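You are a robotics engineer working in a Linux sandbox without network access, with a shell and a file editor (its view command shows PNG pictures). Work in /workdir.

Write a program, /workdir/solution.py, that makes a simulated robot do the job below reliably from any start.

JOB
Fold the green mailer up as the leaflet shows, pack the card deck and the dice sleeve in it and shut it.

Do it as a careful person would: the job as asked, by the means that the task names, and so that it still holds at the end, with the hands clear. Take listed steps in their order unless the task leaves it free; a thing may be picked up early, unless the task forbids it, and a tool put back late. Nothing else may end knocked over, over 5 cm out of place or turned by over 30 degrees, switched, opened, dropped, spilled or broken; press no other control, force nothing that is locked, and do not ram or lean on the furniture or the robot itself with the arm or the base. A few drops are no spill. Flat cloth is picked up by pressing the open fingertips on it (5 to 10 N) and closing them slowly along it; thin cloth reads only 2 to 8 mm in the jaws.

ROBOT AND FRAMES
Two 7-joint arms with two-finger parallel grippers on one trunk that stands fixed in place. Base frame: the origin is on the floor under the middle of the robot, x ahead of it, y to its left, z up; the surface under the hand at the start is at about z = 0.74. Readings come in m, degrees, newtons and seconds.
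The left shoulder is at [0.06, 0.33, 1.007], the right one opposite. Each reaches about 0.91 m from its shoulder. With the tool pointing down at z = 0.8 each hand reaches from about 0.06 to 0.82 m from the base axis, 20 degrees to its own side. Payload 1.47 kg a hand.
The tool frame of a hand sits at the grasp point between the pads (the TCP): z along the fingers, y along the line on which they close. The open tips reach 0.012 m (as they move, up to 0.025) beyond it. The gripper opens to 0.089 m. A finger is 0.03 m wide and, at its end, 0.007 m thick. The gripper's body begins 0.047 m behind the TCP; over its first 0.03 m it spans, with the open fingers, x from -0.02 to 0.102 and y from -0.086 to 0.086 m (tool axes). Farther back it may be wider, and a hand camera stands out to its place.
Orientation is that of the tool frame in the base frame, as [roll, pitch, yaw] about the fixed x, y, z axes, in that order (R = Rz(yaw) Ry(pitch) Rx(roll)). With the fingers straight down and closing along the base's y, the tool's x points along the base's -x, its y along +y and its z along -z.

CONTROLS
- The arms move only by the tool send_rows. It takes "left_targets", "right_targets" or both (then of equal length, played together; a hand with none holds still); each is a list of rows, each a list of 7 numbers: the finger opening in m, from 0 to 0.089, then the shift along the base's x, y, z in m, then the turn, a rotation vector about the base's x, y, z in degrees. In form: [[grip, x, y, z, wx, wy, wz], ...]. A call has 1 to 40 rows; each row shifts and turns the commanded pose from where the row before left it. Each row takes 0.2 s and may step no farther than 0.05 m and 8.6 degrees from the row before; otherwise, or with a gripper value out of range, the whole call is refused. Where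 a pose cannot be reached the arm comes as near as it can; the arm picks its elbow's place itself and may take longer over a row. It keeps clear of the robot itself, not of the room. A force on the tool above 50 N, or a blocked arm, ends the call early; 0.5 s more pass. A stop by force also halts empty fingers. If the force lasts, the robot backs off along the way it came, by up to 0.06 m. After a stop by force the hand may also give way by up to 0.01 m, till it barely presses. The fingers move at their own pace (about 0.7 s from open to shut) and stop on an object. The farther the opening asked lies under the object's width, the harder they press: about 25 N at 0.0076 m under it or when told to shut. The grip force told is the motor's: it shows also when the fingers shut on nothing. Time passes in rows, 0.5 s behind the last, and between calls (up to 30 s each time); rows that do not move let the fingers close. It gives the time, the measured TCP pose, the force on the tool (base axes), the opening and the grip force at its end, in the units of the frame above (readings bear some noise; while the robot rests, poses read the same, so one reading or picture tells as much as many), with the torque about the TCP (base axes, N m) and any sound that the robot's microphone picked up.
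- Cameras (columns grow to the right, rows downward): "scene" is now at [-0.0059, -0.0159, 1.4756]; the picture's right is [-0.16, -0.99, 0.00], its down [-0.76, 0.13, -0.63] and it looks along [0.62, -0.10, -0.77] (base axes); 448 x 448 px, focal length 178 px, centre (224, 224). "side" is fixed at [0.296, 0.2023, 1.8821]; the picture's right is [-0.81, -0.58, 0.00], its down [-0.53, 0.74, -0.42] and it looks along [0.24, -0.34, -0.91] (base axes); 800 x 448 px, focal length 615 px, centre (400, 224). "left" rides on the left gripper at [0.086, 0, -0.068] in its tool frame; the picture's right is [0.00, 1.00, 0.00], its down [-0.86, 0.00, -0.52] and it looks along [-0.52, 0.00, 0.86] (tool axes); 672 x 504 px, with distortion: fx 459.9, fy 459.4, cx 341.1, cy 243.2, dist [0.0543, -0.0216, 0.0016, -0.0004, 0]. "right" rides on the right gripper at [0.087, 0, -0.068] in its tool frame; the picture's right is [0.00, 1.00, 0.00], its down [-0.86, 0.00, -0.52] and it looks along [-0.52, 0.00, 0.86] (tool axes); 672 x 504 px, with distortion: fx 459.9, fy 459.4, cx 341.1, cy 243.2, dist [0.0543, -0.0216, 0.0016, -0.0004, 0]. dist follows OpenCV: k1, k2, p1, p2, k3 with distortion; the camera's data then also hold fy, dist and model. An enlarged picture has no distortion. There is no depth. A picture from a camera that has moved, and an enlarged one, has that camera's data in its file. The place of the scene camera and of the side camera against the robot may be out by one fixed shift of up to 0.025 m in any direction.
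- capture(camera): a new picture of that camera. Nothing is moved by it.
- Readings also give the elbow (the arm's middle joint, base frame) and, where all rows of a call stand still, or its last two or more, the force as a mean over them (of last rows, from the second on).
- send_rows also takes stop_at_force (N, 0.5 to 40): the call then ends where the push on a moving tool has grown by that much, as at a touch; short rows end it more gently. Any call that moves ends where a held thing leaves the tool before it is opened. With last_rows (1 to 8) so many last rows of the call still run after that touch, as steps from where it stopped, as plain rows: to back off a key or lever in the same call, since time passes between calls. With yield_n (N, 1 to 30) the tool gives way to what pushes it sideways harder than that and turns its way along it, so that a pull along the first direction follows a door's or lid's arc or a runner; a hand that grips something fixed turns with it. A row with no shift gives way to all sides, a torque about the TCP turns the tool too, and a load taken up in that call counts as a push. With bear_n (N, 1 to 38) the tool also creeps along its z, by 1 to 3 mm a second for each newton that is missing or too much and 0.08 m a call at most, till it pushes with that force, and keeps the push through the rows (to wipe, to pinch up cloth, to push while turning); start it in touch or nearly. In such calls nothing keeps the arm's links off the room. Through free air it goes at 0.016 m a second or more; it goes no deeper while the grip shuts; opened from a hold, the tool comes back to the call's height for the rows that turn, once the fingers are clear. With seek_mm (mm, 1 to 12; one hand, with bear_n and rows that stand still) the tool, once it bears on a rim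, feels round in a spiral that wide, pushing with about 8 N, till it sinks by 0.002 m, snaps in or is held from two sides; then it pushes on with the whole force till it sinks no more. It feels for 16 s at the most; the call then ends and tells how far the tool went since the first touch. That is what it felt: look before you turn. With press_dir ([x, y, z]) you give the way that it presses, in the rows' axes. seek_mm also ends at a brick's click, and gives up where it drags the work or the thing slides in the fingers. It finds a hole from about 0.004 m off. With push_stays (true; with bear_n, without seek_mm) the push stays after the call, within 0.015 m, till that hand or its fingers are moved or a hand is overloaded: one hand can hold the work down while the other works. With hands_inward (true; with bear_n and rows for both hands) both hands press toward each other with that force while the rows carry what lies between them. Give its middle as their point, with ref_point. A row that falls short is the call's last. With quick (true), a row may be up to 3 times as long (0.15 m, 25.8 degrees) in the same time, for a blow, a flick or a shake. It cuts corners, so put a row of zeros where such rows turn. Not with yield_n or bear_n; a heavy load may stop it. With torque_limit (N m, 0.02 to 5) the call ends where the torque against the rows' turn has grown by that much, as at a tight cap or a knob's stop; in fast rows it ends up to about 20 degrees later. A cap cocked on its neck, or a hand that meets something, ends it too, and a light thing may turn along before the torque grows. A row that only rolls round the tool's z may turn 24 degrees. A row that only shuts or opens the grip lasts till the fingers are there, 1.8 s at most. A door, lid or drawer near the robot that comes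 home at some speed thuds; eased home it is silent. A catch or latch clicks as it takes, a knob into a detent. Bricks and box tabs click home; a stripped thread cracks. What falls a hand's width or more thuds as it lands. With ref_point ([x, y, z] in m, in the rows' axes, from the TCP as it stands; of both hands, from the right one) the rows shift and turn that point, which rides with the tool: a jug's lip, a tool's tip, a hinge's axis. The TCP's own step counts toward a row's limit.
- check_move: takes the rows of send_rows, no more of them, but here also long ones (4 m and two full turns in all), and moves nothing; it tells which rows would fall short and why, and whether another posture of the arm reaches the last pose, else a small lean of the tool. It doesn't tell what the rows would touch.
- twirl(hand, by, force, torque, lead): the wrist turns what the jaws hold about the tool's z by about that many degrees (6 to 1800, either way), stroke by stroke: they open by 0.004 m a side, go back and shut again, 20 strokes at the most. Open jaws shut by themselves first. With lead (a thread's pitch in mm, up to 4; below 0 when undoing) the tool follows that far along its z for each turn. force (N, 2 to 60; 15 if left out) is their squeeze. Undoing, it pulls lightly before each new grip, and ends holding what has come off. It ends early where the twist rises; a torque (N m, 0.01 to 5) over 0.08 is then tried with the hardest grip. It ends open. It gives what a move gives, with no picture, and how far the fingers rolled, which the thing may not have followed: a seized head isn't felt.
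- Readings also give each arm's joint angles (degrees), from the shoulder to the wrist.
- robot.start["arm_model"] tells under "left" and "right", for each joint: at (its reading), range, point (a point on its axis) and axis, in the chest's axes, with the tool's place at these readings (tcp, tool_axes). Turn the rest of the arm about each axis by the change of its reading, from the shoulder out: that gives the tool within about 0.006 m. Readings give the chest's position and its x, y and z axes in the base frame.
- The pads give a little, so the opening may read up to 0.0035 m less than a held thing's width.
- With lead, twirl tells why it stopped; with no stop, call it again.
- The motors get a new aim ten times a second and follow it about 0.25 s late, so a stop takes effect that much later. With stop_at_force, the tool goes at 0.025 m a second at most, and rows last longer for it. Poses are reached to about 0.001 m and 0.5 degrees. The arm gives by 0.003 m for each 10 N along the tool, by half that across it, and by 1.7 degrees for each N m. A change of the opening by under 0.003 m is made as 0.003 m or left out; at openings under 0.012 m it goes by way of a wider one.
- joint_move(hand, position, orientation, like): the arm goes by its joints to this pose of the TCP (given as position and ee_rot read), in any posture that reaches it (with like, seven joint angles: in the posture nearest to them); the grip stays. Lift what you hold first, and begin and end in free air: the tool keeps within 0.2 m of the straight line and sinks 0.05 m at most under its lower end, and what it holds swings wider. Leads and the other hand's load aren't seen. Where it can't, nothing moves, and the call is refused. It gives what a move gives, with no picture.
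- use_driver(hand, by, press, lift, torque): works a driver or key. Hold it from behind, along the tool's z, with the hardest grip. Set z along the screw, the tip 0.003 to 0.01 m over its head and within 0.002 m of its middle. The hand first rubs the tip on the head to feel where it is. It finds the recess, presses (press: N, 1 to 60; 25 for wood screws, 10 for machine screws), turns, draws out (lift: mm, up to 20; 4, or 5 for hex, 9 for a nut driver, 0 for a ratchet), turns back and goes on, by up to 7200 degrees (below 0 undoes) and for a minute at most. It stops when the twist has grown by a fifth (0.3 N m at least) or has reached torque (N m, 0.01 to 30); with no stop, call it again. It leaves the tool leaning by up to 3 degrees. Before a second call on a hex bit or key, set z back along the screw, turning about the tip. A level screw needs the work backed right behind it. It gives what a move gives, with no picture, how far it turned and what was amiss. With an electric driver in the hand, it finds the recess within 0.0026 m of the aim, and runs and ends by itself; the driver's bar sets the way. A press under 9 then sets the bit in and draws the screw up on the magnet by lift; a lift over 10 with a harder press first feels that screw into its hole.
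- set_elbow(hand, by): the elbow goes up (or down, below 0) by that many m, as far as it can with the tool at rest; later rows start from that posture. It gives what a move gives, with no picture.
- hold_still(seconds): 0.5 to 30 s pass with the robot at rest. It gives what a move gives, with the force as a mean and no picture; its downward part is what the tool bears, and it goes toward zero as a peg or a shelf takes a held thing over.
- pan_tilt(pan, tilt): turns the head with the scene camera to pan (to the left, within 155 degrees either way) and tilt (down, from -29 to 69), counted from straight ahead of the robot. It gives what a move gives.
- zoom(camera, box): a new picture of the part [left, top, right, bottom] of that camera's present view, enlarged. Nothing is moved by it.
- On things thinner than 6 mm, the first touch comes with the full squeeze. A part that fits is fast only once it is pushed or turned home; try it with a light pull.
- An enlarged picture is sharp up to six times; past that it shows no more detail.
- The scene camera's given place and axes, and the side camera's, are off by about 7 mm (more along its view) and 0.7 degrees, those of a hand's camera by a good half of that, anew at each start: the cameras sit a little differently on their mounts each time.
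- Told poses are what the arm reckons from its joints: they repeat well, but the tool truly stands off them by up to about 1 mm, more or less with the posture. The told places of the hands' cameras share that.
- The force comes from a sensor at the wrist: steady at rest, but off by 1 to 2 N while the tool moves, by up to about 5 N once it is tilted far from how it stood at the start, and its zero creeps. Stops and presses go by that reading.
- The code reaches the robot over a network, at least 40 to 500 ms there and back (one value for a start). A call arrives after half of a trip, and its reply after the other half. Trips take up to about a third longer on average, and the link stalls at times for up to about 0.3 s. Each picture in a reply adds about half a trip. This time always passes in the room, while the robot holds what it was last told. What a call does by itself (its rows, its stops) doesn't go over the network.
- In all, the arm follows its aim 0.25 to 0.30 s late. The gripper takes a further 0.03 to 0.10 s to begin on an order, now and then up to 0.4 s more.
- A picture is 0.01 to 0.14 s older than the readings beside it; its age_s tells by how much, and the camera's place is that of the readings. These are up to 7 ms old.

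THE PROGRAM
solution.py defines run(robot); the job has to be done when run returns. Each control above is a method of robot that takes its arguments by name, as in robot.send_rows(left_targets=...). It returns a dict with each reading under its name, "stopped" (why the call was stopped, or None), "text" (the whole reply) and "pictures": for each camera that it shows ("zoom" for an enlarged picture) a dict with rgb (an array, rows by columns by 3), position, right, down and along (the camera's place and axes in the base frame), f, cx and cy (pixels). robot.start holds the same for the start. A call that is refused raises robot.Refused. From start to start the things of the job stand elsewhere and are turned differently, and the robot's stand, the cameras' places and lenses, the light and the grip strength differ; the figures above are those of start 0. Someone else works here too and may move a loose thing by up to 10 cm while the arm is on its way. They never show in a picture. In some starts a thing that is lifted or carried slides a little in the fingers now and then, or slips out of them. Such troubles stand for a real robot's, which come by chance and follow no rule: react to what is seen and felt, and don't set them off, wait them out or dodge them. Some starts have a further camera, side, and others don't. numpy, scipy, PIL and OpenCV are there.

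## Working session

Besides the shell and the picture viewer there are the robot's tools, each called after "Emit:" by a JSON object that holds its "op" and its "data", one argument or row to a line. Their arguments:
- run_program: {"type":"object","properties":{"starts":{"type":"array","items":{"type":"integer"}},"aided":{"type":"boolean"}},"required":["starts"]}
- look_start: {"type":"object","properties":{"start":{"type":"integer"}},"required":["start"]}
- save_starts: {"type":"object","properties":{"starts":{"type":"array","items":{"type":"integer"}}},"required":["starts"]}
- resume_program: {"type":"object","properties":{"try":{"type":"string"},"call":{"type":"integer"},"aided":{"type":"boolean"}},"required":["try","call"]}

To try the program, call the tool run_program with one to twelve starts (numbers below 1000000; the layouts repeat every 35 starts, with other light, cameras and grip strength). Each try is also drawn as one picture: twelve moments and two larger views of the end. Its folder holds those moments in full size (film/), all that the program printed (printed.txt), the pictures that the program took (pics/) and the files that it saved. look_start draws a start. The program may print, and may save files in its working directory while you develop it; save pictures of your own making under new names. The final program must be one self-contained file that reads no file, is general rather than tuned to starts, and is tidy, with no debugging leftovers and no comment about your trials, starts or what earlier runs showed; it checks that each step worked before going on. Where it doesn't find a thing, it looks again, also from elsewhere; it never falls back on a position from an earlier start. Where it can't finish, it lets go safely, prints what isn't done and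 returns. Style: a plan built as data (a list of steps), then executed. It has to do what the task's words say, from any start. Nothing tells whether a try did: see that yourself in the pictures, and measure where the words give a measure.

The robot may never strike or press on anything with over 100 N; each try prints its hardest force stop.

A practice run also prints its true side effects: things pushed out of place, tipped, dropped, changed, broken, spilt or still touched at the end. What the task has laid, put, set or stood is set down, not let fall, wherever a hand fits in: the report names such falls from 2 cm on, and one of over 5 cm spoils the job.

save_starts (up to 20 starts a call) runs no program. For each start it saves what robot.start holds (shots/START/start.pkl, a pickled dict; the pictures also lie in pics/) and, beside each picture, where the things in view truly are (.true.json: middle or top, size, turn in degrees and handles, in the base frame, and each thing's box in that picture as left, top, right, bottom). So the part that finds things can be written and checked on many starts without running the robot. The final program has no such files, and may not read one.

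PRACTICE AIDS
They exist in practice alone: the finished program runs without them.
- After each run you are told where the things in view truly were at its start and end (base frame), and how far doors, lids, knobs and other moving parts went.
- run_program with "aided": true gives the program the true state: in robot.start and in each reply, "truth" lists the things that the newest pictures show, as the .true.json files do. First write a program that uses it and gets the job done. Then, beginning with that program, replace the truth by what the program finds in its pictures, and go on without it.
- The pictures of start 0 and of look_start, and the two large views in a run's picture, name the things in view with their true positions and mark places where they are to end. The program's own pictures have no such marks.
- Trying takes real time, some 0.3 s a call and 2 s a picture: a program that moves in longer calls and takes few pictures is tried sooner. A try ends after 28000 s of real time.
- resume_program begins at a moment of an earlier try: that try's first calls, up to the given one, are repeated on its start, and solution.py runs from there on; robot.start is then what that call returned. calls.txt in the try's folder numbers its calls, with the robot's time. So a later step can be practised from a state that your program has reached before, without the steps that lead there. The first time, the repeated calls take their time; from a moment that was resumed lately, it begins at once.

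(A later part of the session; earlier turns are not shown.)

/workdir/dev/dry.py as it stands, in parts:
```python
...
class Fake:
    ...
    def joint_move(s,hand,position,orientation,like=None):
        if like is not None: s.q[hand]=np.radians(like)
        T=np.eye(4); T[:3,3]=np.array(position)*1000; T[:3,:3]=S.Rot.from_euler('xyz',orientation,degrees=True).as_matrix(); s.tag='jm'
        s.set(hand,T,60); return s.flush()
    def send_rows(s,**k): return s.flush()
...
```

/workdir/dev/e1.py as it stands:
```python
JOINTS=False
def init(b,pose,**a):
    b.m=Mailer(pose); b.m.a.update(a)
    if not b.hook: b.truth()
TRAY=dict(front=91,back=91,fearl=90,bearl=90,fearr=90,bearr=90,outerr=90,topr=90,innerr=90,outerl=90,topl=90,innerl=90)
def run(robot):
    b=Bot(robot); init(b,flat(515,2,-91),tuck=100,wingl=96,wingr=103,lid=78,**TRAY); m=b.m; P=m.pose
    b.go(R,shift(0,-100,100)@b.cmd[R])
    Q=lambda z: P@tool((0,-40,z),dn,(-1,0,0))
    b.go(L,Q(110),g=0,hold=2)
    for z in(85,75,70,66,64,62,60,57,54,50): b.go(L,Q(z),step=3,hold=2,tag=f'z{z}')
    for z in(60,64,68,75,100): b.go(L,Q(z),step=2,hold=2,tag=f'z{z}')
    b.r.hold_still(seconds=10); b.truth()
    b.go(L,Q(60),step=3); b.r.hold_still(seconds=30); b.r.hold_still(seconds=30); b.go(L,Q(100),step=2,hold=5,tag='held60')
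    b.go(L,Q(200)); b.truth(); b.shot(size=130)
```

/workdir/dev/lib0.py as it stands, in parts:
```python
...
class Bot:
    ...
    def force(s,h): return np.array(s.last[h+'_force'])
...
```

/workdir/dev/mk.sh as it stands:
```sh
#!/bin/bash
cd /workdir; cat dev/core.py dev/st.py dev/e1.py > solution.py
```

```bash
mkdir -p /workdir/src && cd /workdir
cat > src/a_geo.py <<'E'
"""Fold the green mailer, pack the card deck and the dice sleeve in it and shut it.

Lengths are in mm and angles in degrees; poses are 4x4 matrices in the base frame.
The mailer's own frame lies in the middle of its floor: u to the right, v towards the lid, z up.
A side (LEFT or RIGHT) names a hand as well as that half of the mailer.
"""
import math

import cv2
import numpy as np
from scipy.spatial.transform import Rotation

LEFT, RIGHT = -1, 1
SIDES = (LEFT, RIGHT)
NAME = {LEFT: "left", RIGHT: "right"}
TABLE = 740.0
CARD = 1.5
DOWN = (0, 0, -1)


class Trouble(Exception):
    """A step did not go as planned."""


def require(condition, otherwise):
    if not condition:
        raise Trouble(otherwise)


# ---------------------------------------------------------------- geometry

def sind(a):
    return math.sin(math.radians(a))


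def cosd(a):
    return math.cos(math.radians(a))


def lerp(a, b, t):
    return a + (b - a) * t


def wrap(angle, period=360, lowest=None):
    lowest = -period / 2 if lowest is None else lowest
    return (angle - lowest) % period + lowest


def unit(v):
    v = np.asarray(v, float)
    return v / np.linalg.norm(v, axis=-1, keepdims=True)


def pose_of(rotation, place):
    pose = np.eye(4)
    pose[:3, :3], pose[:3, 3] = rotation, place
    return pose


def shift(*by):
    return pose_of(np.eye(3), by)


def turn(axis, angle, through=(0, 0, 0)):
    rotation = cv2.Rodrigues(unit(axis) * math.radians(angle))[0]
    return pose_of(rotation, through - rotation @ through)


def apply(pose, points):
    return np.asarray(points, float) @ pose[:3, :3].T + pose[:3, 3]


def difference(a, b):
    """The shift and the rotation vector that lead from pose a to pose b."""
    return b[:3, 3] - a[:3, 3], Rotation.from_matrix(b[:3, :3] @ a[:3, :3].T).as_rotvec(degrees=True)


def apart(a, b):
    """Distance and angle between two poses."""
    return tuple(np.linalg.norm(part) for part in difference(a, b))


def between(a, b, t):
    offset, twist = difference(a, b)
    return pose_of(Rotation.from_rotvec(twist * t, degrees=True).as_matrix() @ a[:3, :3], a[:3, 3] + offset * t)


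def on_table(x, y, yaw, height=CARD / 2):
    return shift(x, y, TABLE + height) @ turn((0, 0, 1), yaw)


def yaw_of(pose):
    return math.degrees(math.atan2(pose[1, 0], pose[0, 0]))


def finger_reach(opening):
    """How far the finger tips stand beyond the TCP; they swing on links."""
    return math.sqrt(55 ** 2 - (opening / 2 - 9) ** 2) - 30.6


def tool(at, along, camera, opening=0, across=0, back=0, side=RIGHT):
    """The tool pose with the finger tips at `at`, pointing `along`, the hand camera towards `camera`.

    `across` and `back` pick another point of the jaws to lie there. The arguments are meant
    for the right side; with side=LEFT the pose is mirrored in the plane of the first axis.
    """
    flip = np.array([side, 1, 1])
    z = unit(flip * along)
    x = unit(flip * camera - z * (flip * camera @ z))
    axes = np.column_stack([x, np.cross(z, x), z])
    return pose_of(axes, flip * at - axes @ (0, side * across, finger_reach(opening) - back))


# ---------------------------------------------------------------- the things

def blank_panels():
    """name -> (parent, point on the crease, direction away from it, outline in the flat blank)."""
    def whole(half):
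        return half + [(-u, v) for u, v in half[::-1]]

    panels = {
        "floor": (None, None, None, whole([(90.5, -53.5), (90.5, 53.5)])),
        "front": ("floor", (0, -53.5), (0, -1), whole([(88.5, -53.5), (88.5, -114), (11, -114), (8, -106), (3, -103)])),
        "back": ("floor", (0, 53.5), (0, 1), whole([(88.5, 53.5), (88.5, 115.5)])),
        "lid": ("back", (0, 115.5), (0, 1), whole([(83, 115.5), (83, 219.5)])),
        "tuck": ("lid", (0, 219.5), (0, 1), whole([(79.5, 219.5), (79.5, 253), (77, 264), (69, 272), (58, 275)])),
    }
    for s in SIDES:
        for name, parent, crease, outline in (
            ("front ear", "front", 88.3, [(88.3, -55.5), (133, -55.5), (136, -59), (136, -97), (112, -111), (88.3, -112.5)]),
            ("back ear", "back", 88.3, [(88.3, 55.5), (133, 55.5), (136, 59), (136, 98), (112, 112), (88.3, 113.5)]),
            ("outer", "floor", 90.5, [(90.5, -54.3), (152.3, -54.3), (152.3, 54.3), (90.5, 54.3)]),
            ("ridge", ("outer", s), 152.3, [(152.3, -51.5), (156.8, -51.5), (156.8, 51.5), (152.3, 51.5)]),
            ("inner", ("ridge", s), 156.8, [(156.8, -51.5), (216, -49), (216, 49), (156.8, 51.5)]),
            ("wing", "lid", 83, [(83, 118), (88, 118), (101, 123), (117, 135), (135, 161), (135, 196), (83, 214)]),
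        ):
            panels[name, s] = (parent, (s * crease, 0), (s, 0), [(s * u, v) for u, v in outline])
    return panels


PANELS = blank_panels()


class Mailer:
    """Where the mailer is and how far each of its creases is folded."""
    colour = "green"
    faces = {name: np.array([(u, v, 0.0) for u, v in panel[3]]) for name, panel in PANELS.items()}

    def __init__(self):
        self.pose = None
        self.angle = dict.fromkeys(PANELS, 0.0)

    def frame(self, panel):
        """The pose that takes a panel's points from the flat blank to where they are."""
        parent, crease, away, _ = PANELS[panel]
        if parent is None:
            return self.pose
        return self.frame(parent) @ turn((away[1], -away[0], 0), self.angle[panel], (*crease, 0))


class Item:
    """A block to be packed; the jaws close across its width, which lies along its own y."""

    def __init__(self, name, colour, length, width, height):
        self.name, self.colour, self.width, self.height, self.length = name, colour, width, height, length
        self.pose = None
        self.angle = {}
        foot = np.array([(1, 1, 0), (-1, 1, 0), (-1, -1, 0), (1, -1, 0)]) * (length / 2, width / 2, 0)
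        top = foot + (0, 0, height)
        self.faces = {"top": top, **{k: np.array([foot[k - 1], foot[k], top[k], top[k - 1]]) for k in range(4)}}

    def frame(self, _):
        return self.pose

E
cat > src/b_arms.py <<'E'

# ---------------------------------------------------------------- the arms

class Kinematics:
    """One arm's joints, to pick postures from which a motion can be followed."""

    def __init__(self, start, side):
        model = start["arm_model"][NAME[side]]
        chest = pose_of(np.array(start["chest axes"]).T, 1000 * np.array(start["chest position"]))
        self.at, self.limits = np.radians(model["at"]), np.radians(model["range"])
        self.points = apply(chest, 1000 * np.array(model["point"]))
        self.axes = unit(np.array(model["axis"]) @ chest[:3, :3].T)
        tool_axes = Rotation.from_matrix(np.array(model["tool_axes"]).T).as_matrix()
        self.tool = chest @ pose_of(tool_axes, 1000 * np.array(model["tcp"]))
        self.twists = np.zeros((7, 4, 4))
        self.twists[:, :3, :3] = np.cross(np.eye(3), self.axes[:, None])
        self.twists[:, :3, 3] = np.cross(self.points, self.axes)

    def forward(self, q):
        """For each row of joint angles: the tool pose, the joints' points and their axes."""
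        d = (q - self.at)[..., None, None]
        links = np.eye(4) + np.sin(d) * self.twists + (1 - np.cos(d)) * (self.twists @ self.twists)
        for k in range(1, 7):
            links[:, k] = links[:, k - 1] @ links[:, k]
        rotations = links[..., :3, :3]
        points = (rotations @ self.points[..., None])[..., 0] + links[..., :3, 3]
        return links[:, 6] @ self.tool, points, (rotations @ self.axes[..., None])[..., 0]

    def solve(self, goal, q, rounds, free=(1,) * 7):
        """Least-change steps towards a pose; gives the joints and the degrees they have to spare."""
        for _ in range(rounds):
            poses, points, axes = self.forward(q)
            twist = Rotation.from_matrix(goal[:3, :3] @ poses[:, :3, :3].transpose(0, 2, 1)).as_rotvec()
            miss = np.hstack([goal[:3, 3] - poses[:, :3, 3], 300 * twist])
            jac = np.dstack([np.cross(axes, poses[:, None, :3, 3] - points), 300 * axes]) * np.array(free)[:, None]
            step = (jac @ np.linalg.solve(jac.transpose(0, 2, 1) @ jac + 100 * np.eye(6), miss[..., None]))[..., 0]
            q = q + step * np.minimum(1, 0.4 / (np.abs(step).max(1, keepdims=True) + 1e-9))
        if rounds > 10:
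            q = wrap(q, 2 * np.pi)
        forearm = lerp(points[:, 3, None], points[:, 4, None], np.linspace(0, 1, 4)[:, None])
        spare = np.minimum.reduce([
            np.degrees(np.minimum(q - self.limits[:, 0], self.limits[:, 1] - q)).min(1),
            np.degrees(q[:, 3]) - 25,
            np.degrees(q[:, 5]) + 5,
            (np.hypot(forearm[..., 0], forearm[..., 1]).min(1) - 110) / 2,
            (forearm[..., 2].min(1) - TABLE - 80) / 2])
        return q, spare - 10 * np.maximum(np.linalg.norm(miss, axis=1) - 2, 0)

    def posture(self, poses):
        """The joints at the first pose from which the others follow best, and the degrees to spare."""
        wrist = apply(poses[0], (0, 0, -250)) - self.points[0]
        bearing = math.atan2(wrist[1], wrist[0]) * np.sign(self.axes[0, 2])
        q = np.array([(turns * (bearing - 0.8 * swing), pitch * (0.1 + 0.2 * abs(swing)), swing, 1.8, 0, 1.2, 0)
                      for turns, pitch in ((1, 1), (1, -2)) for swing in np.radians(np.arange(-60, 61, 15))])
        first, spare = self.solve(poses[0], q, 40, free=(1, 1, 0, 1, 1, 1, 1))
        q = first
        for a, b in zip(poses, poses[1:]):
            distance, angle = apart(a, b)
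            count = 1 + int(distance / 50 + angle / 10)
            for k in range(1, count + 1):
                q, now = self.solve(between(a, b, k / count), q, 4)
                spare = np.minimum(spare, now)
        best = np.argmax(np.minimum(spare, 30) - 3 * abs(first[:, 2]))
        return np.degrees(first[best]), spare[best]


class Arms:
    """Moves the hands to absolute poses and keeps their latest readings."""
    HIGH = 1070

    def __init__(self, robot):
        self.robot, self.reply, self.clicks = robot, robot.start, 0
        self.kinematics = {s: Kinematics(robot.start, s) for s in SIDES}
        self.aim = {s: self.pose(s) for s in SIDES}
        self.grip = {s: min(89, self.opening(s)) for s in SIDES}

    def reading(self, side, name):
        return np.array(self.reply[f"{NAME[side]}_{name}"])

    def pose(self, side):
        rotation = Rotation.from_euler("xyz", self.reading(side, "ee_rot"), degrees=True)
        return pose_of(rotation.as_matrix(), 1000 * self.reading(side, "position"))

    def opening(self, side):
        return 1000 * float(self.reading(side, "opening"))

    def push(self, side):
        """The upward force on the tool."""
        return self.reading(side, "force")[2]

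    def play(self, frames, step=30, hold=0, touch=None):
        """Runs through frames, each {side: (pose, opening or None)}; with touch, ends at that force."""
        rows = {s: [] for s in frames[0]}
        for frame in frames:
            moves = {s: difference(self.aim[s], pose) for s, (pose, _) in frame.items()}
            count = math.ceil(max(max(np.linalg.norm(d) / step, np.linalg.norm(r) / 7, 1) for d, r in moves.values()))
            for s, (pose, opening) in frame.items():
                self.aim[s], self.grip[s] = pose, self.grip[s] if opening is None else opening
                rows[s] += [np.r_[self.grip[s] / 1000, moves[s][0] / 1000 / count, moves[s][1] / count].tolist()] * count
        for s in rows:
            rows[s] += [[float(self.grip[s]) / 1000, 0, 0, 0, 0, 0, 0]] * hold
        options = {"stop_at_force": touch} if touch else {}
        for k in range(0, len(rows[s]), 40):
            self.reply = self.robot.send_rows(**{f"{NAME[s]}_targets": rows[s][k:k + 40] for s in rows}, **options)
            self.clicks += self.reply["text"].count("click")
            fell_short = any("reach" in key for key in self.reply)
            if self.reply["stopped"] or fell_short:
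                missed = max(apart(self.aim[s], self.pose(s))[0] for s in rows)
                self.aim.update({s: self.pose(s) for s in rows})
                require(touch or not self.reply["stopped"], self.reply["stopped"])
                require(touch or missed < 15, "a pose is out of reach")
                break

    def go(self, side, *poses, opening=None, **how):
        self.play([{side: (pose, opening)} for pose in poses], **how)

    def trace(self, side, *marks, **how):
        """Goes through marks, each a pose with its opening."""
        self.play([{side: mark} for mark in marks], **how)

    def jaws(self, side, opening):
        """Sets the jaws and tells how wide they then are."""
        self.go(side, self.aim[side], opening=opening, hold=2)
        return self.opening(side)

    def back_off(self, side, distance):
        self.go(side, self.aim[side] @ shift(0, 0, -distance))

    def aloft(self, side, pose):
        """The pose lifted clear of everything on the table, and drawn in if that is too far out."""
        pose = shift(0, 0, max(0, self.HIGH - pose[2, 3])) @ pose
        out = (apply(pose, (0, 0, -200)) - self.kinematics[side].points[0]) * (1, 1, 0)
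        return shift(*-unit(out) * max(0, np.linalg.norm(out) - 590)) @ pose

    def rise(self, side):
        if self.aim[side][2, 3] < self.HIGH - 20:
            self.go(side, self.aloft(side, self.aim[side]), step=45)

    def swing(self, side, goal, *then):
        """Goes to goal by way of the free air, where it takes up a posture fit for the poses after it."""
        self.rise(side)
        above = self.aloft(side, goal)
        joints, _ = self.kinematics[side].posture([above, goal, *then])
        self.reply = self.robot.joint_move(
            hand=NAME[side], position=(above[:3, 3] / 1000).tolist(), like=joints.tolist(),
            orientation=Rotation.from_matrix(above[:3, :3]).as_euler("xyz", degrees=True).tolist())
        self.aim[side] = self.pose(side) if self.reply["stopped"] else above
        require(not self.reply["stopped"], self.reply["stopped"])
        if goal[2, 3] < above[2, 3]:
            self.go(side, goal, step=45)

E
sed -i 's/(turns \* (bearing - 0.8 \* swing), pitch/(bearing - 0.8 * swing, pitch/; s/for turns, pitch in ((1, 1), (1, -2)) for/for pitch in (1, -2) for/' src/b_arms.py
grep -rh "heard" runs/032_start17/log.txt | head -2; sed -n '/^def run/,$p' runs/017_start17/solution.py | cut -c1-250
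```

```text
dn      t=425.9 |l e=[-1  2 13] F=[ -0.4 -10.   25.6] g=6.5 [67,29,-47,124,40,33,149] box=512,69,741 y-112 t0 topr=91 topl=89 innerl=91 outerl=90 innerr=90 outerr=90 fearl=90 bearl=90 fearr=90 front=91 heard: click, click
def run(robot):
    b=Bot(robot); b.truth()
    if b.hook: b.m=Mailer(flat(EDGE+144,-71,-90))
    s_clear(b); s_drag(b); s_front(b); s_back(b)
    take_wall(b,-1); s_ears(b,1); b.truth()
    b.go(R,wall_grip(b.m,1,0,140)@shift(30,0,0)); drop_wall(b,-1); park(b,-1)
    take_wall(b,1); s_ears(b,-1); b.truth(); b.shot()
```

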